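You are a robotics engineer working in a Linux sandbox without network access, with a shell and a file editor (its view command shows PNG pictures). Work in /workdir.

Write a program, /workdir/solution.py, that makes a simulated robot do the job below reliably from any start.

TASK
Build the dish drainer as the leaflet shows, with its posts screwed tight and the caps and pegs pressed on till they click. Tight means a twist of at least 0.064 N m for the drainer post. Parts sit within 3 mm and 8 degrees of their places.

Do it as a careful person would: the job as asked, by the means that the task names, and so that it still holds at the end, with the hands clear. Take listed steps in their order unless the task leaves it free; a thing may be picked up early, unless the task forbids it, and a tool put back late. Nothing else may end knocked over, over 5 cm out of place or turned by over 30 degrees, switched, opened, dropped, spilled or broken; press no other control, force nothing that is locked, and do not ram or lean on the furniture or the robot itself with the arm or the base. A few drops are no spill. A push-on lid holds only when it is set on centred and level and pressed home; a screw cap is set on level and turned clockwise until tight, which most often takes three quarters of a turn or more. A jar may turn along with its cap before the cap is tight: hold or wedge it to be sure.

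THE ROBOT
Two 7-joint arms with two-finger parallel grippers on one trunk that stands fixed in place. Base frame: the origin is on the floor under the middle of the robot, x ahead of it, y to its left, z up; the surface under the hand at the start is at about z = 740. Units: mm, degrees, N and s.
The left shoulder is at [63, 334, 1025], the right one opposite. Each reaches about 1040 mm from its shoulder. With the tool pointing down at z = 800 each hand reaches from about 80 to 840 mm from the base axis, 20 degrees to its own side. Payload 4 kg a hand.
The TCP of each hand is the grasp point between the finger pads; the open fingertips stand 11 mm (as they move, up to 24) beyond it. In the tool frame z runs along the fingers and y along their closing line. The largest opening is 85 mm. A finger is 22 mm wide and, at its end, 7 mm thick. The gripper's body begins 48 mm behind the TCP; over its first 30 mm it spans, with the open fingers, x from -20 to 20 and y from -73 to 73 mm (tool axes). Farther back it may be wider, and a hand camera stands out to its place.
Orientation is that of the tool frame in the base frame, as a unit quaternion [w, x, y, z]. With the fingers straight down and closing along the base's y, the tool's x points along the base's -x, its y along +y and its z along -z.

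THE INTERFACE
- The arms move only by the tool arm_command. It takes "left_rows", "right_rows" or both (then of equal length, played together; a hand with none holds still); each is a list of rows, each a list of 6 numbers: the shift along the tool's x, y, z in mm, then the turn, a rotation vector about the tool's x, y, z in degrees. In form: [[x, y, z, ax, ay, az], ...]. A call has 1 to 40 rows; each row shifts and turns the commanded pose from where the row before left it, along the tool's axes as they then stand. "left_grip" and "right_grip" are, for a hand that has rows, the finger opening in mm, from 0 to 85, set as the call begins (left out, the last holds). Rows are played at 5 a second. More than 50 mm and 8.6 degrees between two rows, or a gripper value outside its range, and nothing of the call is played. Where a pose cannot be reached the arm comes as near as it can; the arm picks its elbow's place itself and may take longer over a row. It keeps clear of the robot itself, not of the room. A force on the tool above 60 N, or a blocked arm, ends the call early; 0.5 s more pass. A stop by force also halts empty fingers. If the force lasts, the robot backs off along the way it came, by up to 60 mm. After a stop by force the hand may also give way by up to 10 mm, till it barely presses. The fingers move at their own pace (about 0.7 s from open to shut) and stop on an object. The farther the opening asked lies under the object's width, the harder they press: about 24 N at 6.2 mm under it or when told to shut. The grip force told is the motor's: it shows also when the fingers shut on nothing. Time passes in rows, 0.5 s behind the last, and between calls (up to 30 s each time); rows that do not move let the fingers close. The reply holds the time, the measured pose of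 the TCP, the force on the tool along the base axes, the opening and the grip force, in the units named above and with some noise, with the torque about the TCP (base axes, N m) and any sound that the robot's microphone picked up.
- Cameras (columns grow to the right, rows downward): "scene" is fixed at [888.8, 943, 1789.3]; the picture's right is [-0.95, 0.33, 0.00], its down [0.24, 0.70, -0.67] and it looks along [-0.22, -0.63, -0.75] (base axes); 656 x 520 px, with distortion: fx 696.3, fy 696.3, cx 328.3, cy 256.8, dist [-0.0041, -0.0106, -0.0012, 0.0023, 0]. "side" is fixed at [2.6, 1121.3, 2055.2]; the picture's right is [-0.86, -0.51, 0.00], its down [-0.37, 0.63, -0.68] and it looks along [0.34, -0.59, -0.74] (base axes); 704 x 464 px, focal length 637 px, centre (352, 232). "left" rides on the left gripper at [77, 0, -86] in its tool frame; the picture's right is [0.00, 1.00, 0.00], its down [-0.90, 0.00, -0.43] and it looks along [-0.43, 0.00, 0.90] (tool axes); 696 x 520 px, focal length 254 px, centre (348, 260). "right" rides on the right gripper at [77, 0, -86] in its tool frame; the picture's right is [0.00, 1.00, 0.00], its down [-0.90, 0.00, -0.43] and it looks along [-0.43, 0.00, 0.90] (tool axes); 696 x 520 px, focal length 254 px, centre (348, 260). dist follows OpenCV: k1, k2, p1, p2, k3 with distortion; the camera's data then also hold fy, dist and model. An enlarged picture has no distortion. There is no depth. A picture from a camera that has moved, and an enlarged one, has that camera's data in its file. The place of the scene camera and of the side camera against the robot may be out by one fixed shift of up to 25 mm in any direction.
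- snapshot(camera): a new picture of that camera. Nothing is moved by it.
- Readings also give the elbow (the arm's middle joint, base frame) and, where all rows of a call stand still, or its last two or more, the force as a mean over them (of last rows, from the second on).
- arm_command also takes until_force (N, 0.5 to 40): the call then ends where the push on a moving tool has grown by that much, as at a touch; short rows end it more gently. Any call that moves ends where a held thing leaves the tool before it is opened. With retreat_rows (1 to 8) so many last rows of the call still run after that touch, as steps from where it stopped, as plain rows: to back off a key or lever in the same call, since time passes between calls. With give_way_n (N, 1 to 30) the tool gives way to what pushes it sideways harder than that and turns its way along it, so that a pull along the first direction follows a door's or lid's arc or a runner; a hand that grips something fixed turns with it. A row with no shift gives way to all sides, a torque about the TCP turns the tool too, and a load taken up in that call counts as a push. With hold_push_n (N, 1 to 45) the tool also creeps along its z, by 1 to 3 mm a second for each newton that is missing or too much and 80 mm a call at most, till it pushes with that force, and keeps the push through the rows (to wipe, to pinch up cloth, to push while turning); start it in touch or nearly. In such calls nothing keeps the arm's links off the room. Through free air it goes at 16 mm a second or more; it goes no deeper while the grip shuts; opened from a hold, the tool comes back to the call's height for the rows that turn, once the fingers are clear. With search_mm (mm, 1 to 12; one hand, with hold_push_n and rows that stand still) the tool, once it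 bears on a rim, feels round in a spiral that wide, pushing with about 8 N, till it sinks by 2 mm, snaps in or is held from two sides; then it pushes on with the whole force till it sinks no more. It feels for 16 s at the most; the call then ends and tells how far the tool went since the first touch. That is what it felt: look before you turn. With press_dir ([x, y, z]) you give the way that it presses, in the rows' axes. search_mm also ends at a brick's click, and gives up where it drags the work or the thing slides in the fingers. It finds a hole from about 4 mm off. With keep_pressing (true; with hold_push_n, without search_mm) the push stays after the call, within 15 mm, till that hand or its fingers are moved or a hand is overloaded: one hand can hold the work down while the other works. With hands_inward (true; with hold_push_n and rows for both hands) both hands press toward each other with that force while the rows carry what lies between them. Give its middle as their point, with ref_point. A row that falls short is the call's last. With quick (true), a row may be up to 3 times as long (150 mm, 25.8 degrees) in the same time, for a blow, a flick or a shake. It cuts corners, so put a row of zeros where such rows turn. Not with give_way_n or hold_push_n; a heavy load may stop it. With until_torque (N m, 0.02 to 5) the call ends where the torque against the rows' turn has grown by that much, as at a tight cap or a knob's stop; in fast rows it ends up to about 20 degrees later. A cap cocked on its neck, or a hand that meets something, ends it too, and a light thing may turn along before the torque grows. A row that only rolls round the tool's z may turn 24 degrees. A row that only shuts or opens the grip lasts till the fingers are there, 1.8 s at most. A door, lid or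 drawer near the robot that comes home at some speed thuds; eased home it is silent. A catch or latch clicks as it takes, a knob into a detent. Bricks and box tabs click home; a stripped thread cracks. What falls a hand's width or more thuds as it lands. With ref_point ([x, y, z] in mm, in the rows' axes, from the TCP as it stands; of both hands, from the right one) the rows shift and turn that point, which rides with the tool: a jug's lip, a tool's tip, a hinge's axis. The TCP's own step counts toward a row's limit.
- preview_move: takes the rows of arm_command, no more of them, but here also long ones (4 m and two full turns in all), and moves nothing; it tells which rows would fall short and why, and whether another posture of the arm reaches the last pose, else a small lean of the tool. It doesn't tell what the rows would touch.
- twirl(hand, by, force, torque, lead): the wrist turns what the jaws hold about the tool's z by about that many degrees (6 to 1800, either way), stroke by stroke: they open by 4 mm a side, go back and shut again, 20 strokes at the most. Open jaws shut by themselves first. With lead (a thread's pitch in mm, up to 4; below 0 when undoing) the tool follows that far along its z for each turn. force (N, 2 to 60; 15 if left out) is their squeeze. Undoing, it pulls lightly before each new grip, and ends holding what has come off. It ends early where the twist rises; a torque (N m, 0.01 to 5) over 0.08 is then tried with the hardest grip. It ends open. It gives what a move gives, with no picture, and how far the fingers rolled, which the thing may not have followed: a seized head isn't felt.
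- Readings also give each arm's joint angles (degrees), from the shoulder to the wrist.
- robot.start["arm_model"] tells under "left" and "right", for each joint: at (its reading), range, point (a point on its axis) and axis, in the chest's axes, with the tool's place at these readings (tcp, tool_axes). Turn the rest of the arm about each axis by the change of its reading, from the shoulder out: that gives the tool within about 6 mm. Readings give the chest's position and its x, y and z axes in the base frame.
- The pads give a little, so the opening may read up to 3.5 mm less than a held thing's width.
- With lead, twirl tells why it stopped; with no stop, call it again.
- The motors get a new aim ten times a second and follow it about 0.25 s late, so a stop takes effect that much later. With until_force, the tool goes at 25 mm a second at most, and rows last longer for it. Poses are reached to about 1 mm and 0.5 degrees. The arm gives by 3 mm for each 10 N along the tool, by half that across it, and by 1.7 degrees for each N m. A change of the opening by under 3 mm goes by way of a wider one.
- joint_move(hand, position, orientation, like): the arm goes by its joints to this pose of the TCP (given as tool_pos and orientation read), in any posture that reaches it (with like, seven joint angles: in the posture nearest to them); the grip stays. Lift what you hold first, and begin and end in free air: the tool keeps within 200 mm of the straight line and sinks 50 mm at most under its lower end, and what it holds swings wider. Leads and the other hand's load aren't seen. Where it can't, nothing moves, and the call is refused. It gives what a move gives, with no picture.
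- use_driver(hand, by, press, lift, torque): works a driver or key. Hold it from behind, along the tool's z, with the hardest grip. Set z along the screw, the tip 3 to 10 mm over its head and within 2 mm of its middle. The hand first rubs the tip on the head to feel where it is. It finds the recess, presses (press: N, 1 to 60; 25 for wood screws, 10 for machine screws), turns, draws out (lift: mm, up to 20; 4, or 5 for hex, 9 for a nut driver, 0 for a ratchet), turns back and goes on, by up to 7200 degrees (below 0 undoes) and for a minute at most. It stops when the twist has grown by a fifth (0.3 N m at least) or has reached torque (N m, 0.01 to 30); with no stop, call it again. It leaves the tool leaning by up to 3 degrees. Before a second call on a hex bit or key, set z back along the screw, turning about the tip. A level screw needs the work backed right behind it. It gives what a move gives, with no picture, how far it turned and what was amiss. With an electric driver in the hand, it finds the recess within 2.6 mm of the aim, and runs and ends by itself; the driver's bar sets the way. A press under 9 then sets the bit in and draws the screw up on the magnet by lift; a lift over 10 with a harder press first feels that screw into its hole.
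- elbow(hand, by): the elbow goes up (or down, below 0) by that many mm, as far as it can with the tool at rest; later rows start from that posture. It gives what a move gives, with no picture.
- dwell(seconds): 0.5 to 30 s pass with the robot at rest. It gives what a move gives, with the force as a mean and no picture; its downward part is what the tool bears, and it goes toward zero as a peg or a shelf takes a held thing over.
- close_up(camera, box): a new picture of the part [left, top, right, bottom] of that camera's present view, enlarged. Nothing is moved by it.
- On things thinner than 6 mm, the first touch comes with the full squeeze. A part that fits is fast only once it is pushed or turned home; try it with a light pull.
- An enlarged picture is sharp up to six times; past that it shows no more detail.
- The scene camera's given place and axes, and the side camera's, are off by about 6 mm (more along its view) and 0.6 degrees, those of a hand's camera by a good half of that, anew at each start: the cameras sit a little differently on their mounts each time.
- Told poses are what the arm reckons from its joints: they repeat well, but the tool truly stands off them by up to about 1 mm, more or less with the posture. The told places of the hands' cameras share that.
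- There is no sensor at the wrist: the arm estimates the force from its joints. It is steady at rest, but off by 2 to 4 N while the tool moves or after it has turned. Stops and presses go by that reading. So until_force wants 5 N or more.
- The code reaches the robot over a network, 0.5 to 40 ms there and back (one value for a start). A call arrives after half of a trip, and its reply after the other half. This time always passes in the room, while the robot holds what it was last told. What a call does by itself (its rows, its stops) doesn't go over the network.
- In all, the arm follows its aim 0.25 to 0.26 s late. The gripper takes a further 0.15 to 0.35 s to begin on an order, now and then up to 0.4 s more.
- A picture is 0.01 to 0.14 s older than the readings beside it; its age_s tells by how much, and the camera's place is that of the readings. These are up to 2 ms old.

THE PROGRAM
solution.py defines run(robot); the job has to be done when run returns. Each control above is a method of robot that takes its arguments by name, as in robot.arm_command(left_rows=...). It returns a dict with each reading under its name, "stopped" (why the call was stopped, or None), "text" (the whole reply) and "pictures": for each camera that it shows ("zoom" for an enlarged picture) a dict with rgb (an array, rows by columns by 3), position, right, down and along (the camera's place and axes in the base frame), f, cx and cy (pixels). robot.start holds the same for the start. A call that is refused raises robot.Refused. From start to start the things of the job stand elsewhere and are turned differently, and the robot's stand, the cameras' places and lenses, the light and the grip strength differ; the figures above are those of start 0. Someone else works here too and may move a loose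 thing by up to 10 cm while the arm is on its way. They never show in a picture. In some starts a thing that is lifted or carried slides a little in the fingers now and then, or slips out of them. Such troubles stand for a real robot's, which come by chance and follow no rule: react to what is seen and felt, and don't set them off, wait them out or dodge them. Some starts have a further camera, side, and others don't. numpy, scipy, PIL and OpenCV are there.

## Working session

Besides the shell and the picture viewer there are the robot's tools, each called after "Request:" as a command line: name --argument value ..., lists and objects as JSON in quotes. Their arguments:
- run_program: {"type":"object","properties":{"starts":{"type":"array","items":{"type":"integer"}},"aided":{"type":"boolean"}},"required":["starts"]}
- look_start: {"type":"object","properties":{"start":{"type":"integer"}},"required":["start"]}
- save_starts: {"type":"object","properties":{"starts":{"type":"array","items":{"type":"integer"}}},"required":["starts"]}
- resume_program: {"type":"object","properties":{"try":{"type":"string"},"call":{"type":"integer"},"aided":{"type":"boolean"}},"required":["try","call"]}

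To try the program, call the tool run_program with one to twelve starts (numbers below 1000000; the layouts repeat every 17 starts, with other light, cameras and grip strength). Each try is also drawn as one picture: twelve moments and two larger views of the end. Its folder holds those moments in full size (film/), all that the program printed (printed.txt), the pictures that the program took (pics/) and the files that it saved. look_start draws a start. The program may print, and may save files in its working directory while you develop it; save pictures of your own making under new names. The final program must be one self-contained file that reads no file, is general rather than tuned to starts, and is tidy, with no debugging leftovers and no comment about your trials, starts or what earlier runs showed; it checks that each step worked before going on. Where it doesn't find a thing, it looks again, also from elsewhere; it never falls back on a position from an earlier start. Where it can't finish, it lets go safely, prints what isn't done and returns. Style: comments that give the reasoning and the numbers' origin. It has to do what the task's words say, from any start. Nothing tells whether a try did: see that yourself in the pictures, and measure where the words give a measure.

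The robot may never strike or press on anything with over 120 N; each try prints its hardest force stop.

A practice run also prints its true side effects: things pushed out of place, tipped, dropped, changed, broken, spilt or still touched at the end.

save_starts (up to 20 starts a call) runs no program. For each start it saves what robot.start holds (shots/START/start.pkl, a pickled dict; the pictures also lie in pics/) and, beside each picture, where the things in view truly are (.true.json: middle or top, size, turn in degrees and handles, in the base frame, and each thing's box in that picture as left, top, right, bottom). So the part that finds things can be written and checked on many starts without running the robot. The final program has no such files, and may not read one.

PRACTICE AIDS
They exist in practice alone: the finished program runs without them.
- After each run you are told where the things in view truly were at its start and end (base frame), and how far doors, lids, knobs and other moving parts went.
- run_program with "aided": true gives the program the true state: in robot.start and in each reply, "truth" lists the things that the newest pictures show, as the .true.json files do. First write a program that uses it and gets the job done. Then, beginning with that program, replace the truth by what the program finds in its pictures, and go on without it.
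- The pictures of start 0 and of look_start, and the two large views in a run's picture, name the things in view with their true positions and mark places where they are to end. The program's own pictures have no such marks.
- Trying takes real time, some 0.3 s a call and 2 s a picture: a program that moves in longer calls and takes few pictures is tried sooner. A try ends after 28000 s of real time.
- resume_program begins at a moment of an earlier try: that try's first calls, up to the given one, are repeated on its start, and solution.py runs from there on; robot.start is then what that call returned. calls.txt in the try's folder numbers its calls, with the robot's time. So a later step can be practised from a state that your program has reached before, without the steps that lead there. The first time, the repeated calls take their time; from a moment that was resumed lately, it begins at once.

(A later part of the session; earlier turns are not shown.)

```bash
cd /workdir; cat src/e_bench.py
```

```text
# ---------------------------------------------------------------------------- the bench

# The cup, the tallest thing that stands loose, ends 94 mm above the table. An empty hand keeps
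# above that everywhere, as such a thing may have been moved since it was last seen.
CRUISE = TABLE + 95
# A post on its board ends 136 mm above the table, the leaflet 262 mm.
ABOVE_PARTS, ABOVE_ALL = TABLE + 145, TABLE + 255
# Where the left hand looks first (x, y, yaw), and what it looks at next (x, y). The right hand
# does the same, mirrored, and between them they see the whole table from two sides.
STATIONS = ((430, 475, 90), (540, 285, 90), (430, 125, 270))
TARGETS = ((620, 90), (650, 430), (370, 480), (350, 180))
SHELF_SEAT = pose((89, 0, 128))
COUNTS = {POST: 4, HOOP: 5, SHELF: 1, CUP: 1, CAP: 4, PEG: 2}


class Part:
    """A part that is not fitted yet."""

    def __init__(self, shape, T):
        self.shape, self.pose = shape, T
        self.tries, self.failed = 0, []     # how often it was chosen; grasps that missed it

    @property
    def centre(self):
        return self.shape.centre(self.pose)


def patches(mask, least):
    """The rim of each patch of a mask that has at least so many cells."""
    solid = cv2.morphologyEx(mask.astype(np.uint8), cv2.MORPH_OPEN, np.ones((5, 5)))
    rims = cv2.findContours(solid, cv2.RETR_EXTERNAL, cv2.CHAIN_APPROX_SIMPLE)[0]
    return [rim for rim in rims if cv2.contourArea(rim) > least]


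def filled(rims):
    mask = np.zeros(GRID, np.uint8)
    for rim in rims:
        cv2.fillConvexPoly(mask, cv2.convexHull(rim), 1)
    return mask


def ball_around(point, radius):
    directions = block(*[(-1, 0, 1)] * 3)
    return point + radius * directions / np.maximum(norm(directions), 1)[:, None]


def at_rest(shape, found, views, known, heights):
    """The fitted pose, with what the pictures leave open set by gravity.

    A part that is within 8 degrees and 4 mm of resting on level ground is fitted anew as resting
    there. So is one that seems to float: behind the tray's wall, whose edge passes for its own, it
    looks up to 20 mm too high. Else, one that is nearly upright, as in a rack, is set upright."""
    T, middle = upright_frame(shape, found.pose), pose(shape.centre(found.pose))
    for (rest, _), turn in itertools.product(shape.rests, EITHER_WAY):
        up = (T @ spin(turn))[:3, :3] @ rest[2, :3]
        level = middle @ pose(turn=np.degrees(np.cross(up, UP))) @ inverse(middle) @ T
        level = shape.set_down(level, heights[cell_of(moved(level, shape.cores))].max())
        sunk = middle[2, 3] - shape.centre(level)[2]
        if angle_between(up, UP) < 8 and -4 < sunk < 20:
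            aside = max(2, sunk / 2)
            again = fit(shape, level, views, (aside, aside, 0.1, 0.1, 0.1, 2), known=known)
            if again.agreement > found.agreement - 0.1 * (sunk < 4):
                return again.pose
    if lean_of(T) < 3 and shape is not SHELF:
        T = middle @ spin(yaw_of(T)) @ pose(-shape.middle)
    return shape.set_down(T, max(moved(T, shape.vertices)[:, 2].min(), TABLE))


class Bench:
    """What is known of the table and the things on it, and the looking that finds it out."""

    def __init__(self, arms):
        self.arms = arms
        self.table = around((480, 0), 900)
        self.ground = np.full(GRID, ABOVE_ALL, np.float32)
        self.base = self.leaflet = None
        self.strayed = False    # whether the drainer may be elsewhere by now
        self.searching = False  # whether the hands are out looking for a missing thing
        self.loose = []         # parts
        self.fitted = []        # (shape, pose on the base)
        self.busy = None        # the hand that holds something
        self.unreached = []     # (hand, pose) of viewpoints that an arm failed to get to

    # -- the room

    def parts(self, shape):
        return [part for part in self.loose if part.shape is shape]

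    def things(self, without=None):
        things = [(part.shape, part.pose) for part in self.loose if part is not without]
        if self.base is not None:
            things += [(BASE, self.base)] + [(shape, self.base @ T) for shape, T in self.fitted]
        if self.leaflet is not None:
            things.append((LEAFLET, self.leaflet))
        return things

    def terrain(self, without=None):
        return Terrain(self.ground, self.things(without))

    def airspace(self):
        """The terrain for an empty hand. A missing part may stand anywhere, also on the drainer."""
        things = self.things()
        if self.searching:
            things += [(shape, raised(self.base @ T, 70)) for shape, T in self.fitted]
        return Terrain(np.maximum(self.ground, ABOVE_PARTS if self.searching else CRUISE), things)

    def screens(self, part=None):
        """The pieces of other things that may hide this part or be taken for it.

        Parts show well on the light base and shelf, and may fall on them. But the shelf's lips
        mirror the dark table, and the tray's walls hide what lies beside them. A search with no
        guess also has to keep off the slots of the shelf, while that lies on the table."""
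        pieces = []
        for shape, T in self.things(part):
            own = shape.solids
            if shape is SHELF and (part or T[2, 3] > CRUISE):
                own = LIPS
            elif shape is BASE:
                beside = part and part.centre[2] < TABLE + 28 and not self.is_on_tray(part, 0)
                own = TRAY_WALLS if beside else []
            pieces += [moved(T, piece) for piece in own]
        return pieces

    def is_on_tray(self, part, margin):
        return (np.abs(moved(inverse(self.base), [part.centre])[0, :2]) - margin < (160, 110)).all()

    def traps(self, without):
        """How hard a part is to get back from each place that it may fall on: 1 for tall things
        and the table's edge, 3 for the gaps between tall things and the shelf's hole."""
        tall = (self.terrain(without).heights > TABLE + 40).astype(np.uint8)
        gaps = (1 - widened(1 - widened(tall, 24), 26)) & (1 - tall)
        hole = tall & around((self.base @ SHELF_SEAT)[:3, 3], 27)
        return np.maximum(tall | widened(1 - self.table, 24), 3 * (gaps | hole))

    def gaps(self, hand, way):
        return arm_gap(hand, way, self.arms.tool(OTHER[hand]))

    def fly(self, hand, goal, opening, part, load):
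        """Gets the other hand out of the way and goes to a pose; tells whether it got there."""
        arms, other, airspace = self.arms, OTHER[hand], self.airspace()
        way = arms.way_to(hand, goal)
        if part:
            way = detour(hand, way, load, self.traps(part))
        if self.busy != other and self.gaps(hand, way).min() < ARM_GAP:
            arms.travel(other, arms.way_to(other, PARKED[other]), airspace)
        return arms.travel(hand, way, self.terrain(part) if part else airspace, opening, load)

    def move(self, hand, goal, opening=None, part=None, held=None):
        """Takes a hand to a pose. It may hold a part, at the pose `held` in its tool frame."""
        load = moved(held, shape_points(part.shape)) if part else None
        for attempt in range(3):
            if self.arms.is_wound(hand) and (attempt or not part):
                if self.fly(hand, PARKED[hand], None, part, load):
                    self.arms.unwind(hand)
            if self.fly(hand, goal, opening, part, load):
                return
        raise Setback(f"the {hand} hand does not reach its goal")

    # -- looking

    def go_and_face(self, hands, target, distance, dislike, without=None):
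        """Takes the hand that can do so best to where it sees the target; returns it, or None."""
        heights, airspace = self.terrain(without).heights, self.airspace()
        options = []
        for hand in hands:
            tools, sights = viewpoints(hand, target, distance)
            if len(tools):
                rays = target - sights[:, None] * np.arange(25.0, distance, 3)[:, None]
                hidden = (rays[..., 2] < heights[cell_of(rays)]).any(1)
                costs = (effort(hand, self.arms.tool(hand), tools) + 0.3 * strain(hand, tools)
                         + 6 * hidden + dislike(tools, sights))
                options += [(cost, hand, tool) for cost, tool in zip(costs, tools)]
        for _, hand, tool in sorted(options, key=lambda option: option[0]):
            if airspace.hand_clearance(tool, 85, 14) > 18 and all(
                    side != hand or apart(tool, old)[0] > 100 for side, old in self.unreached):
                gaps = self.gaps(hand, self.arms.way_to(hand, tool))
                if self.busy != OTHER[hand] or gaps.min() >= min(ARM_GAP, gaps[0]):
                    self.unreached.append((hand, tool))
                    self.move(hand, tool, 85)
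                    self.unreached.pop()
                    return hand
        return None

    def views_of(self, target, radius, count, distance, without=None, hands=HANDS, rolled=False):
        """Pictures of a spot: first a steep one, then others from directions unlike those so far.

        The table should be behind it, as a dark part doesn't show against the robot's stand."""
        views = []

        def dislike(tools, sights):
            behind = target + sights * (TABLE - 35 - target[2]) / np.minimum(sights[:, 2:], -0.1)
            cost = 3.0 * (self.table[cell_of(behind)] == 0)
            cost += 0 if views else angle_between(sights, -UP) / 8
            for view in views:
                cost += np.maximum(40 - angle_between(sights, target - view.eye[:3, 3]), 0) / 6
                if rolled:
                    cost += np.maximum(80 - apart(tools @ CAMERA, view.eye)[1], 0) / 12
            return cost

        for _ in range(count):
            hand = self.go_and_face(hands, target, distance, dislike, without)
            if hand is None:
                break
            views.append(self.arms.look(hand, ball_around(target, radius)))
            hands = (hand,)
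        return views

    def overview(self):
        views = []
        for hand, (x, y, yaw) in itertools.product(HANDS, STATIONS):
            self.move(hand, pose((x, y * SIDE[hand], 1030)) @ spin(yaw * SIDE[hand]) @ DOWN, 85)
            views.append(self.arms.look(hand))
        return views

    def second_overview(self):
        return [view for hand, (x, y) in itertools.product(HANDS, TARGETS) for view in
                self.views_of(np.array([x, y * SIDE[hand], TABLE]), 500, 1, 390, hands=(hand,))]

    def look_round(self, near=None, radius=0):
        """Sets of pictures, each with the area to search: around a place, then everywhere."""
        def nearby():
            return self.views_of(np.r_[near[:2], TABLE + 30], radius, 3, 350)

        for look in (nearby, self.overview, self.second_overview)[near is None:]:
            self.searching = True
            try:
                views = look()
            finally:
                self.searching = False
            yield views, self.table & around(near, radius + 40) if look is nearby else self.table

    # -- the first survey

    def survey(self):
        """Finds the base, the cameras' errors, the table, the leaflet and the parts."""
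        views = []
        for more, area in self.look_round():
            views += more
            if self.find_drainer(views, area) and self.calibrate(views) and self.map_table(views):
                break
        else:
            raise Setback("the base, the table or the leaflet was not found")
        self.ground = np.maximum(self.ground, ABOVE_PARTS)
        holes = moved(self.base, HOLES).mean(0)
        closer = [view for hand in HANDS
                  for view in self.views_of(holes, 110, 3, 285, hands=(hand,), rolled=True)]
        views += self.second_overview()
        if not (self.calibrate(views + closer) and self.map_table(views)):
            raise Setback("the base or the leaflet was not seen again")
        self.loose = []
        for shape, count in COUNTS.items():
            found = find(shape, views, self.table, self.table, self.screens(), count)
            self.loose += [Part(shape, each.pose) for each in found]
        self.map_racks()
        # A part that isn't known is an obstacle that isn't known, so it is sought at once.
        for shape, count in COUNTS.items():
            for _ in range(count - len(self.parts(shape))):
                self.seek(shape, itertools.chain([(views, self.table)], self.look_round()))

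    def calibrate(self, views):
        fits = [(view, fit(BASE, self.base, [view], (4, 4, 3, 0.3, 0.3, 1))) for view in views]
        sightings = [(view, each.pose) for view, each in fits
                     if is_sure(each) and len(outline(HOLES_ALONE, each.pose, view).points) > 20]
        if sightings:
            self.base = calibrate(sightings)
        return bool(sightings)

    def map_table(self, views):
        """Maps the green table top, the wooden boards on it, and the leaflet."""
        green = patches(Evidence(views, "table").at(TABLE) > 0.7, 2000)
        if not green:
            return False
        table = widened(filled([np.concatenate(green)]), 12)
        lattice = np.zeros_like(table)
        lattice[::5, ::5] = table[::5, ::5]
        guesses = candidates(LEAFLET, Evidence(views, "plain"), LEAFLET.rests, [TABLE], lattice, 1)
        if not guesses:
            return False
        wood = patches(Evidence(views, "board").at(BOARD) * table > 0.5, 500)
        boards = filled(cv2.boxPoints(cv2.minAreaRect(rim)).astype(np.int32) for rim in wood)
        # The table stands in a corner, so walls are taken to be 50 mm beyond all but its near edge.
        room = widened(np.maximum.accumulate(table[::-1])[::-1], 38)
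        self.table = table
        self.ground = np.float32(np.where(room, np.where(widened(boards, 2), BOARD, TABLE), WALL))
        self.leaflet = fit(LEAFLET, guesses[0], views, (6, 6, 2, 0.2, 2, 1.5)).pose
        return True

    def map_racks(self):
        """The hoops stand in two rails 14 mm high, and the posts on pins."""
        racks = {HOOP: [block((x - 10, x + 10), (-26, 26), (0, 15)) for x in (-45, 45)],
                 POST: [turned((5, 0), (5, 11))]}
        for shape, pieces in racks.items():
            rack = Shape("rack", "plain", pieces)
            for part in self.parts(shape):
                draw_heights(self.ground, rack, rack.set_down(levelled(part.pose), BOARD))

    # -- loose parts

    def is_taken(self, shape, T, part):
        """Whether another part of this kind is known to be at this pose."""
        return any(kind is shape and norm(shape.centre(T) - shape.centre(other)) < 12
                   for kind, other in self.things(part))

    def sightings(self, shape, views, area, part=None):
        """Where these views show such a part, however it lies; the surest first."""
        heights = np.where(self.table, self.terrain(part).heights, -np.inf)
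        found = find(shape, views, self.table, area, self.screens(part), 6, heights)
        return [each for each in found if not self.is_taken(shape, each.pose, part)]

    def examine(self, part):
        """Looks closely at a part from two sides; tells whether it is there."""
        shape, known = part.shape, self.screens(part)
        views = self.views_of(part.centre, shape.radius + 8, 2, 215 + shape.radius / 2, part)
        if not views:
            return False
        best = fit(shape, part.pose, views, (3, 3, 3, 3, 3, 3), known=known)
        if shape is CAP:
            best = refit_cap(best, views)
        if best.agreement < 0.75:
            area = around(part.centre, shape.radius + 20)
            best = max([best] + self.sightings(shape, views, area, part), key=merit)
        if (self.is_taken(shape, best.pose, part) or best.count < 20
                or trust(shape, best, views) < 0.9):
            return False
        if shape is POST and 70 < lean_of(best.pose) < 110:
            best = best._replace(pose=pin_end(best.pose, views))
        part.pose = at_rest(shape, best, views, known, self.terrain(part).heights)
        return True

    def seek(self, shape, looks):
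        """One more loose part of a kind, hinted at by these looks and then examined, or None."""
        for views, area in looks:
            for each in self.sightings(shape, views, area)[:3] if views else ():
                part = Part(shape, each.pose)
                self.loose.append(part)
                if self.examine(part):
                    return part
                self.loose.remove(part)
        return None

    def locate(self, part):
        """The part with its pose renewed. It may have fallen, or been moved by 100 mm."""
        airborne = self.terrain(part).clearance(part.pose, shape_points(part.shape)) > 10
        if not airborne and self.examine(part):
            return part
        self.loose.remove(part)
        return self.seek(part.shape, self.look_round(part.centre, 120 + part.shape.radius))

    # -- the drainer

    def marker(self):
        """The shape by which the drainer is known at this stage, and its pose on the base."""
        if any(shape is SHELF for shape, _ in self.fitted):
            return SHELF, SHELF_SEAT
        firm = {HOOP: HOOP_ANKLES, POST: [POST_BODY]}
        marks = [("dark", moved(T, piece)) for shape, T in self.fitted for piece in firm[shape]]
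        screens = [piece for shape, T in self.fitted for piece in shape.pieces(T)]
        marks += [(colour, piece) for colour, piece in BASE.marks if piece is TRAY
                  or all(abs(piece[0, 0] - T[0, 3]) > 10 for _, T in self.fitted)]
        return Shape("drainer", "dark", [TRAY], marks=marks, screens=screens), np.eye(4)

    def find_drainer(self, views, area):
        """Looks for the drainer anywhere in the area; tells whether it was found."""
        shape, seat = self.marker()
        clue = SHELF if shape is SHELF else BASE
        # The holes look the same from both ends; the tray's outline tells which end is which.
        # The shelf doesn't tell, but a drainer that is pushed aside isn't turned round.
        middle = clue.cores.mean(0) * (1, 1, 0)
        ends = np.eye(4), pose(middle) @ spin(180) @ pose(-middle)
        fits = [fit(shape, guess @ end, [view], (4, 4, 2, 0.3, 0.3, 2)) for view in views
                for guess in candidates(clue, Evidence([view], "dark"), clue.rests,
                                        [TABLE + seat[2, 3]], area, 2) for end in ends
                if clue is BASE or apart(guess @ end, self.base)[1] < 90]
        if self.base is not None:
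            fits += [fit(shape, self.base @ seat, [view], (4, 4, 2, 0.3, 0.3, 2)) for view in views]
        fits = [each for each in fits if is_sure(each)]
        if fits:
            self.base, self.strayed = max(fits, key=merit).pose @ inverse(seat), False
        return bool(fits)

    def seek_drainer(self):
        if not any(self.find_drainer(*look) for look in self.look_round(self.base[:3, 3], 300)):
            raise Setback("the drainer was not found")

    def base_in(self, view, load):
        """The base's pose as this view shows it, or None. It slides a little when worked on."""
        shape, seat = self.marker()
        known = load + [piece for part in self.loose for piece in part.shape.pieces(part.pose)]
        known += [piece for other, T in self.fitted if other in (CAP, PEG, CUP)
                  for piece in other.pieces(self.base @ T)]
        start = pose((*self.base[:2, 3], TABLE)) @ spin(yaw_of(self.base)) @ seat
        for slid in (2, 7):
            found = fit(shape, start, [view], (slid, slid, 0.4, 0.05, 0.05, slid / 3), known=known)
            if found.agreement > 0.6 and found.count > 25:
                return found.pose @ inverse(seat)
        return None

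    def post_watcher(self, hand, part, target):
        """Sets the other hand where it sees the target from the side, across the working hand's
        fingers but 35 degrees off, so that hoops in a row do not cover each other."""
        closing = self.arms.tool(hand)[:3, 1] * (1, 1, 0)

        def dislike(_, sights):
            aside = angle_between(sights * (1, 1, 0), closing)
            return (np.abs(np.minimum(aside, 180 - aside) - 35) / 12
                    + np.maximum(55 - angle_between(sights, -UP), 0) / 5)

        self.go_and_face((OTHER[hand],), target, 370, dislike, part)

    def close_views(self, hand, part):
        """Pictures of a part over the drainer, from both hands. They renew the base's pose."""
        corners, load = moved(part.pose, part.shape.vertices), part.shape.pieces(part.pose)
        shape, seat = self.marker()
        wide, near = self.arms.look(hand), self.arms.look(hand, corners)
        drainer = moved(self.base @ seat, 0.9 * shape.vertices)
        side = self.arms.look(OTHER[hand], np.r_[corners, drainer])
        side.hand_pieces += wide.hand_pieces
        own, other = self.base_in(wide, load), self.base_in(side, load)
        self.strayed = own is None and other is None
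        if self.strayed:
            if not self.find_drainer([wide, self.arms.look(OTHER[hand])], self.table):
                raise Setback("the drainer is not where it was")
            return [near]
        self.base = other if own is None else own
        if other is None:
            return [near]
        # The arms' errors differ by a millimetre or so; the base ties them together.
        side.told = self.base @ inverse(other) @ side.told
        return [near, side]
```

```bash
cd /workdir; cat src/f_job.py
```

```text
# ---------------------------------------------------------------------------- the job

# seats:   poses on the base
# entry:   how far above its seat a part first meets the drainer
# entered: a part that is lower than this has found its holes or pins
# force:   what pushes it home; it is less than makes it slide in the fingers
Step = namedtuple("Step", "shape seats entry entered force")
STEPS = (
    Step(HOOP, [pose((x, 0, 12)) @ spin(90) for x, _, _ in HOLES[::2]], 15.3, 11, 12),
    Step(POST, [pose((x, y, 18)) for x, y, _ in STUDS], 8.5, 5.8, 8),
    Step(SHELF, [SHELF_SEAT], 18, 12, 5),
    Step(CAP, [SHELF_SEAT @ pose((x, y, 4)) for x in (49, -49) for y in (-88, 88)], 14, 10, 20),
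    Step(PEG, [SHELF_SEAT @ pose((0, y, 4)) for y in (-63, 63)], 10, 6.5, 20),
    Step(CUP, [SHELF_SEAT @ pose((0, 0, -58))], 62, 50, 5),
)
CLICKING = (CAP, PEG)
# A third over the 0.064 N m asked for; above 0.08, twirl also tries it with its hardest grip.
TIGHT = 0.085
# The stud's thread has a pitch of 1 mm and takes three turns. Strokes give it half a turn more,
# or a whole one where twirl cannot finish the work.
PITCH, WINDING, CRANKING = 1, 1250, 1500
TRIES = 6


def stable_rests(shape):
    """A hoop has to lie, as it can't stand on its own; a cup is never set upside down."""
    return shape.rests[1:] if shape is HOOP else shape.rests[:2]


class Job:
    """Takes the parts to their seats."""

    def __init__(self, robot):
        self.arms = Arms(robot)
        self.bench = Bench(self.arms)
        self.hand, self.part = HANDS[0], None       # the hand and the part in work
        self.held = self.width = None               # its pose in the tool frame, and its width
        self.clicks = 0                             # the count of clicks before it went on
        self.seats = {}                             # for each shape, in the order of filling

    @property
    def tool(self):
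        return self.arms.tool(self.hand)

    @property
    def clicked(self):
        return self.arms.clicks > self.clicks

    def miss(self, seat, T):
        """How far a part at this pose is from its seat: sideways, upward, and in its lean."""
        offset = inverse(self.bench.base @ seat) @ T
        return norm(offset[:2, 3]), offset[2, 3], lean_of(offset)

    def sits(self, seat, T, height=4):
        """Whether a part is in its seat. The seat allows it less play than this, and a part
        that has missed it stands on a rim, 8 mm or more too high."""
        aside, above, lean = self.miss(seat, T)
        return aside < 4 and above < height and lean < 7

    # -- choosing

    def prepare(self):
        """Surveys the table, and settles from which end each row of seats is filled."""
        self.bench.survey()
        for step in STEPS:
            self.seats[step.shape] = max(step.seats, step.seats[::-1],
                                         key=functools.partial(self.ease, step))

    def ease(self, step, seats):
        """Rates an order of seats. Starting far from the parts, little is carried over what is
        fitted. But a fallen hoop can only be brought by a slanted hand, from the side of the
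        empty holes, so for hoops the choice of grips at the last seat counts."""
        bench, goals = self.bench, self.bench.base @ np.array(seats)
        if step.shape is not HOOP:
            return sum(norm(goals[0, :3, 3] - part.centre) for part in bench.parts(step.shape))
        terrain = Terrain(bench.ground, bench.things() + [(HOOP, goal) for goal in goals[:-1]])
        slanted = np.array([each.tool for each in GRIPS[HOOP][0][len(SLANTS):]])
        tools = combined(goals[-1] @ spin(EITHER_WAY), slanted)
        return np.isfinite([place_costs(hand, tools, 6, terrain, step.entry)
                            for hand in HANDS]).sum()

    def choose(self, shape, goal):
        """Picks the next part and has a fresh look at it: one that is at the goal already or in
        the way on the drainer, else one that has given no trouble, stands upright and is near."""
        def trouble(part):
            distance = norm(part.pose[:3, 3] - goal[:3, 3])
            in_the_way = bench.is_on_tray(part, 10)
            return distance > 30, part.tries - 2 * in_the_way, lean_of(part.pose) > 10, distance

        bench, parts = self.bench, self.bench.parts(shape)
        self.part = (bench.locate(min(parts, key=trouble)) if parts
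                     else bench.seek(shape, bench.look_round()))
        if self.part is None:
            raise Setback(f"no {shape.name} was found")
        self.part.tries += 1

    def free_places(self, rests, hands):
        """Poses for the part on the bare table or tray, with room all round and in good reach of
        each of these hands in turn; those between the arms come first."""
        shape, heights = self.part.shape, self.bench.terrain(self.part).heights
        level = sum(distance_to(np.abs(heights - z) > 1.5) for z in (TABLE, TRAY_FLOOR))
        room = np.minimum(level, distance_to(self.bench.traps(self.part)) - 15) - shape.radius
        spots = CORNER + CELL * np.moveaxis(np.indices(GRID), 0, -1)
        costs = np.where(room > 4, norm(spots - MIDDLE) - 4 * np.minimum(room, 55), np.inf)
        places = []
        for hand in hands * 6:
            own = np.where(np.abs(norm(spots - SHOULDER[hand][:2]) - 490) < 190, costs, np.inf)
            if np.isfinite(own.min()):
                spot = spots.reshape(-1, 2)[own.argmin()]
                costs[around(spot, 100) > 0] = np.inf
                ground = pose((*spot, heights[cell_of(spot)]))
                places += [ground @ spin(yaw) @ pose(shape.centre(rest) * (-1, -1, 0)) @ rest
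                           for rest, period in rests for yaw in range(0, max(period, 1), 45)]
        return places

    def plan(self, goal, entry):
        """A move to the goal, else to a place from which there is one, else just out, else None."""
        part, shape, terrain = self.part, self.part.shape, self.bench.terrain(self.part)
        tools = {hand: self.arms.tool(hand) for hand in HANDS}
        first, again = itertools.tee(grasps(shape, part.pose, terrain, part.failed))
        move = plan_move(shape, first, goal, terrain, tools, entry)
        if move:
            return move
        options = list(again)
        for place in self.free_places(stable_rests(shape), HANDS):
            move = plan_move(shape, options, place, terrain, tools, 0)
            onward = grasps(shape, place, terrain)
            if move and plan_move(shape, onward, goal, terrain, tools, entry):
                return move
        return plan_rescue(shape, part.pose, terrain, part.failed)

    def plan_pull(self):
        """A pull on the drainer that gives the part more room, or None."""
        bench, part = self.bench, self.part
        others = [(each.shape, each.pose) for each in bench.loose if each is not part]
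        terrain = Terrain(np.float32(np.where(bench.table, bench.ground, WALL)),
                          others + [(LEAFLET, bench.leaflet)])
        return best_pull(bench.base, moved(part.pose, part.shape.cores), terrain, bench.terrain())

    def plan_push(self):
        """A push that gives the part more room, or None. A part in its rack must not be pushed."""
        bench, part = self.bench, self.part
        if part.shape in (HOOP, POST) and lean_of(part.pose) < 15:
            return None
        return best_push(part.shape, part.pose, bench.terrain(part), bench.terrain(), bench.table)

    # -- taking and carrying

    def take(self, move):
        arms, bench, part, shape = self.arms, self.bench, self.part, self.part.shape
        self.hand = hand = move.hand
        held, opening = inverse(move.pick) @ part.pose, min(move.grip.width + move.gap, 85)
        tips = moved(move.pick, gripper_points(round(opening))[0])[:, 2].min()
        rise = moved(part.pose, shape.vertices)[:, 2].max() + 15 - tips
        part.failed.append(move)
        bench.move(hand, raised(move.pick, rise), opening)

        # A last look, in case the part has been moved while the hand was on its way.
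        view = arms.look(hand, moved(part.pose, shape.vertices))
        found = fit(shape, part.pose, [view], (1.5, 1.5, 0.3, 0.3, 0.3, 1),
                    known=bench.screens(part))
        if found.seen > 10:
            if found.agreement < 0.45 or norm(shape.centre(found.pose) - part.centre) > 5:
                raise Setback(f"the {shape.name} is not where it was")
            part.pose = found.pose
        pick = part.pose @ inverse(held)
        arms.settle(hand, raised(pick, rise), 1)
        arms.lower(hand, rise, SLOW)
        if self.tool[2, 3] - pick[2, 3] > 4:
            raise Setback(f"the fingers met something above the {shape.name}")

        # The fingers centre the part along their closing line, and only along that.
        self.held, self.width = inverse(self.tool) @ part.pose, move.grip.width
        self.held[1, 3] -= (inverse(self.tool) @ pick)[1, 3]
        bench.busy = hand
        arms.set_fingers(hand, 0)
        self.check_hold()
        part.failed.pop()
        # The rack's holes are 15 mm deep; the part is drawn out slowly so that it doesn't jam.
        arms.follow(hand, [raised(self.tool, 24)], SLOW)
        self.check_hold()

    def slide(self, hand, first, shift, opening, force):
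        """Lowers the fingers to the pose `first`, shuts them, and makes this shift along the table
        unless it takes more than the force. Returns the shift that was made."""
        arms, self.hand = self.arms, hand
        self.bench.move(hand, raised(first, 40), opening)
        arms.settle(hand, raised(first, 30), 1)
        arms.lower(hand, 30, SLOW)
        if self.tool[2, 3] - first[2, 3] > 5:
            raise Setback(f"the fingers met something beside the {self.part.shape.name}")
        arms.set_fingers(hand, 0)
        first = self.tool
        arms.play(hand, rows_through(np.array([first, shift @ first]), SLOW), until_force=force)
        shift = pose(self.tool[:3, 3] - first[:3, 3])
        arms.set_fingers(hand, opening)
        arms.rise(hand, 45)
        return shift

    def make_room(self):
        """Draws the drainer away from the part, or else pushes the part; tells whether it did."""
        bench, part = self.bench, self.part
        pull = self.plan_pull()
        push = None if pull else self.plan_push()
        if pull:
            bench.strayed = True
            bench.base = self.slide(*pull, RIM_OPENING, 20) @ bench.base
            bench.seek_drainer()
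        elif push:
            part.pose = self.slide(*push, 0, TOUCH) @ part.pose
        else:
            return False
        part.failed = []
        return True

    def check_hold(self):
        """The pads give by up to 3.5 mm; empty fingers read under 0.8 mm."""
        self.part.pose = self.tool @ self.held
        if not max(self.width - 4.5, 0.8) < self.arms.opening(self.hand) < self.width + 3:
            raise Setback(f"the {self.part.shape.name} is not in the fingers")

    def carry(self, goals, entry, height):
        """Brings the held part to this height over the nearest goal that it can be set on."""
        bench, part = self.bench, self.part
        place = plan_place(self.hand, self.tool, part.shape, self.held, self.width, goals,
                           bench.terrain(part), entry) if goals else None
        if place is None:
            raise Setback(f"held like this, the {part.shape.name} does not get to its place")
        place = raised(place, height)
        distance, angle = apart(self.tool, place)
        if distance > 30 or angle > 20:
            bench.move(self.hand, place, part=part, held=self.held)
        else:
            self.arms.settle(self.hand, place)
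        self.check_hold()

    def look_at_held(self):
        """Measures how the part sits in the fingers, and where the drainer is."""
        part, shape = self.part, self.part.shape
        self.check_hold()
        views, known = self.bench.close_views(self.hand, part), self.bench.screens(part)
        # A cap's outline hardly shows how it is turned; the grasp tells that better.
        turns = np.array([1.5, 2.5, 1]) * (0.3 if shape is CAP else 1)
        found = fit(shape, part.pose, views, (2, 0.5, 1.5, *turns), self.tool, known)
        if found.agreement < 0.75:
            # It may have slid: down, or round the line between the pads.
            pads = self.tool @ pose((0, 0, finger_reach(self.width) - 12))
            guesses = [raised(pads @ pose(turn=(0, swing, 0)) @ inverse(pads) @ part.pose, -drop)
                       for swing in ((0,) if shape is CAP else (0, 12, -12, 30, -30))
                       for drop in (0, 8, 16)]
            slid = max((fit(shape, guess, views, (4, 0.8, 4, *2 * turns), self.tool, known)
                        for guess in guesses), key=merit)
            if slid.agreement > found.agreement + 0.15:
                found = slid
        if found.agreement > 0.45:
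            part.pose, self.held = found.pose, inverse(self.tool) @ found.pose

    def let_go(self):
        self.part.pose = self.tool @ self.held
        self.arms.set_fingers(self.hand, self.width + LEAVE_GAP)
        self.bench.busy = None
        self.arms.rise(self.hand, 45)

    def put_down(self, places):
        self.carry(places, 0, 20)
        self.arms.lower(self.hand, 21)
        self.let_go()

    # -- fitting

    def hover(self, step, seat):
        goal = self.bench.base @ seat
        self.carry([goal], step.entry, step.entry + 25)
        self.bench.post_watcher(self.hand, self.part, step.shape.centre(raised(goal, step.entry)))

    def insert(self, step, seat):
        """Lowers the held part into its seat and presses it down."""
        arms, hand = self.arms, self.hand

        def height():
            return self.miss(seat, self.tool @ self.held)[1]

        self.hover(step, seat)
        for _ in range(6):
            self.look_at_held()
            aside, _, lean = self.miss(seat, self.part.pose)
            if aside > 5 or lean > 5:
                self.hover(step, seat)
                continue
            self.carry([self.bench.base @ seat], step.entry, step.entry + 6)
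            self.clicks = arms.clicks
            arms.lower(hand, height() + 1)
            if height() > step.entered:
                arms.press(hand, 8, 2, search_mm=4)
            if height() < step.entered:
                if not self.clicked:
                    arms.press(hand, step.force, 2)
                # It may have slid in the fingers instead. A click rules that out, and so does
                # the cup's long way down; the other parts are looked at.
                if step.shape in (HOOP, POST, SHELF):
                    self.look_at_held()
                self.check_hold()
                if self.clicked or self.sits(seat, self.part.pose, step.entered):
                    return
            arms.rise(hand, step.entry + 25 - height())
        raise Setback(f"the {step.shape.name} does not enter its seat")

    def bring(self, step, seat):
        """Takes the part to its seat, if need be by way of a place where it is gripped anew."""
        for _ in range(4):
            goal = self.bench.base @ seat
            move = self.plan(goal, step.entry)
            if (move is None or len(self.part.failed) > 2) and self.make_room():
                pass
            elif move is None:
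                raise Setback(f"the fingers can't get at the {step.shape.name}")
            elif move.goal is goal:
                self.take(move)
                self.insert(step, seat)
                self.let_go()
                return
            else:
                self.take(move)
                if move.goal is None:
                    self.set_aside()
                else:
                    self.put_down([move.goal])
            if not self.bench.examine(self.part):
                raise Setback(f"the {step.shape.name} did not stay as it was set down")
        raise Setback(f"the {step.shape.name} still lies awkwardly")

    def press_home(self, shape, seat):
        """Presses a part on its pin with the shut fingertips, harder if it doesn't click."""
        arms, bench, goal = self.arms, self.bench, self.bench.base @ seat
        top, terrain = shape.vertices[:, 2].max(), bench.terrain(self.part)
        for slant, hand in itertools.product(SLANTS, (self.hand, OTHER[self.hand])):
            touch = inverse(grip((0, 0, top), 0, 0, slant).tool)
            place = plan_place(hand, arms.tool(hand), shape, touch, 0, [goal], terrain, 1)
            if place is not None:
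                self.hand = hand
                bench.move(hand, raised(place, 22), 0)
                arms.settle(hand, raised(place, 18))
                arms.lower(hand, 20)
                for force in (30, 45):
                    if not self.clicked:
                        arms.press(hand, force, 2)
                arms.rise(hand, 45)
                arms.set_fingers(hand, 40)
                return
        raise Setback(f"no hand can press on the {shape.name}")

    def wind(self, stroke, angle, squeezed, pace):
        """Turns the post by at least this angle, stroke by stroke. Once it is tight the pads
        slide on it, so the squeeze limits the twist."""
        arms, hand = self.arms, self.hand
        turning = raised(stroke, -np.arange(len(stroke)) * 10 / 360 * PITCH)
        for count in range(int(np.ceil(angle / 10 / (len(stroke) - 1)))):
            if count:
                arms.follow(hand, stroke[::-1], pace, rest=1)
            arms.settle(hand, stroke[0], 1.2)
            try:
                arms.set_fingers(hand, squeezed)
                if not 9.5 < arms.opening(hand) < 17:
                    raise Setback("the post is not between the fingers")
                arms.follow(hand, self.tool @ inverse(stroke[0]) @ turning, pace)
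            finally:
                arms.set_fingers(hand, 14 + LEAVE_GAP)

    def screw(self, seat):
        """Turns the post on its stud clockwise; tells whether the wrist felt it get tight."""
        arms, post = self.arms, self.part
        post.pose = pose((*post.pose[:2, 3], TABLE + seat[2, 3]))
        hand, stroke = plan_stroke(post.pose, self.bench.terrain(post), self.hand)
        if hand is None:
            raise Setback("no hand can turn the post")
        self.hand, upright = hand, lean_of(stroke[0]) > 177
        self.bench.move(hand, raised(stroke[0], 45), 14 + LEAVE_GAP)
        if arms.lower(hand, 42, SLOW):
            raise Setback("the fingers met something above the post")
        self.bench.strayed = True
        if upright:
            # twirl's strokes are short and slow, so it only does the end.
            self.wind(stroke, WINDING, 9, BRISK)
            third = len(stroke) // 3
            arms.follow(hand, stroke[:third:-1], BRISK, rest=1)
            arms.settle(hand, stroke[third + 1], 1)
            for _ in range(3):
                arms.call("twirl", hand=hand, by=720, force=20, torque=TIGHT, lead=PITCH)
                if "rose to the torque" in arms.now["text"]:
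                    break
            else:
                raise Setback("the post does not get tight")
        else:
            self.wind(stroke, CRANKING, 0, STEADY)
        arms.rise(hand, 45)
        return upright

    def confirm(self, seat, height):
        """Checks that the part is in its seat: from where the hands are, else from closer by."""
        bench, part = self.bench, self.part
        views = bench.close_views(self.hand, part)
        part.pose = bench.base @ seat
        found = fit(part.shape, part.pose, views, (2, 2, 3, 2, 2, 2), known=bench.screens(part))
        if not (found.agreement > 0.6 and self.sits(seat, found.pose, height)
                or bench.examine(part) and self.sits(seat, part.pose, height)):
            raise Setback(f"the {part.shape.name} is not home in its seat")

    def install(self, step, number):
        """One try at filling a seat."""
        bench, shape, seat = self.bench, step.shape, self.seats[step.shape][number]
        self.recover()
        self.choose(shape, bench.base @ seat)
        # After a setback the part may be in its seat already. A post may have been turned and
        # must stay there; a cap or peg that has not clicked is taken off and set on anew.
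        seated = self.sits(seat, self.part.pose, step.entered)
        if not seated or shape in CLICKING and not self.clicked:
            self.bring(step, seat)
        if shape in CLICKING:
            if not self.clicked:
                self.press_home(shape, seat)
            if not self.clicked:
                raise Setback(f"the {shape.name} does not click")
        elif shape is POST and not self.screw(seat):
            # With no twist to go by, the height has to tell: a loose post stands 3 mm higher.
            self.confirm(seat, 1.8)
        else:
            self.confirm(seat, 4)
        bench.loose.remove(self.part)
        bench.fitted.append((shape, seat))
        self.part, self.clicks = None, self.arms.clicks

    def check_clicks(self):
        """If a cap or peg was heard to come off later on, all are pressed once more."""
        clicking = [(shape, seat) for shape, seat in self.bench.fitted if shape in CLICKING]
        for shape, seat in clicking:
            self.clicks = self.arms.clicks
            if self.clicks < len(clicking):
                self.press_home(shape, seat)
        if self.arms.clicks < len(clicking):
            raise Setback("a cap or peg has come loose")

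    # -- setbacks

    def set_aside(self):
        """Frees the hand. What it holds is set down as it lies best. Where the fingertips stand
        out too far for that, it is let go just above the table, and at the worst right here."""
        arms, shape = self.arms, self.part.shape
        turns = [rest for rest, _ in stable_rests(shape)] + [self.tool @ self.held]
        for rests in stable_rests(shape), [(shape.set_down(T, 14), 360) for T in turns]:
            with contextlib.suppress(Setback):
                self.check_hold()
                self.put_down(self.free_places(rests, (self.hand,)))
            if not self.bench.busy:
                return
        if arms.opening(self.hand) > 0.8:
            arms.lower(self.hand, self.tool[2, 3] - TABLE, SLOW)
        self.let_go()

    def recover(self):
        """Puts things in order after a setback, and finds out where they are now."""
        if self.bench.busy:
            self.set_aside()
        if self.bench.strayed:
            self.bench.seek_drainer()
        part, self.part = self.part, None
        if part is not None:
            self.bench.locate(part)

    def persist(self, action):
        """Tries an action anew after each setback; tells whether it was done."""
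        for _ in range(TRIES):
            try:
                action()
                return True
            # The other two come from sums on a picture that shows nothing to work on.
            except (Setback, ValueError, cv2.error) as setback:
                print(f"Setback: {setback}.")
        return False

    def withdraw(self):
        """Ends with empty hands, well clear of the work."""
        if self.bench.busy:
            self.set_aside()
        for hand in HANDS:
            self.bench.move(hand, PARKED[hand])

    def build(self):
        """Does the tasks in their order, and returns the names of those that are left."""
        tasks = [("finding the parts", self.prepare)]
        tasks += [(f"{step.shape.name} {number + 1}", functools.partial(self.install, step, number))
                  for step in STEPS for number in range(len(step.seats))]
        tasks += [("making sure of the clicks", self.check_clicks)]
        while tasks and self.persist(tasks[0][1]):
            tasks.pop(0)
        if not self.persist(self.withdraw):
            tasks.append(("getting the hands clear", self.withdraw))
        return [name for name, _ in tasks]


def run(robot):
    left = Job(robot).build()
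    print("Not done: " + ", ".join(left) + "." if left else "The dish drainer is built.")
```

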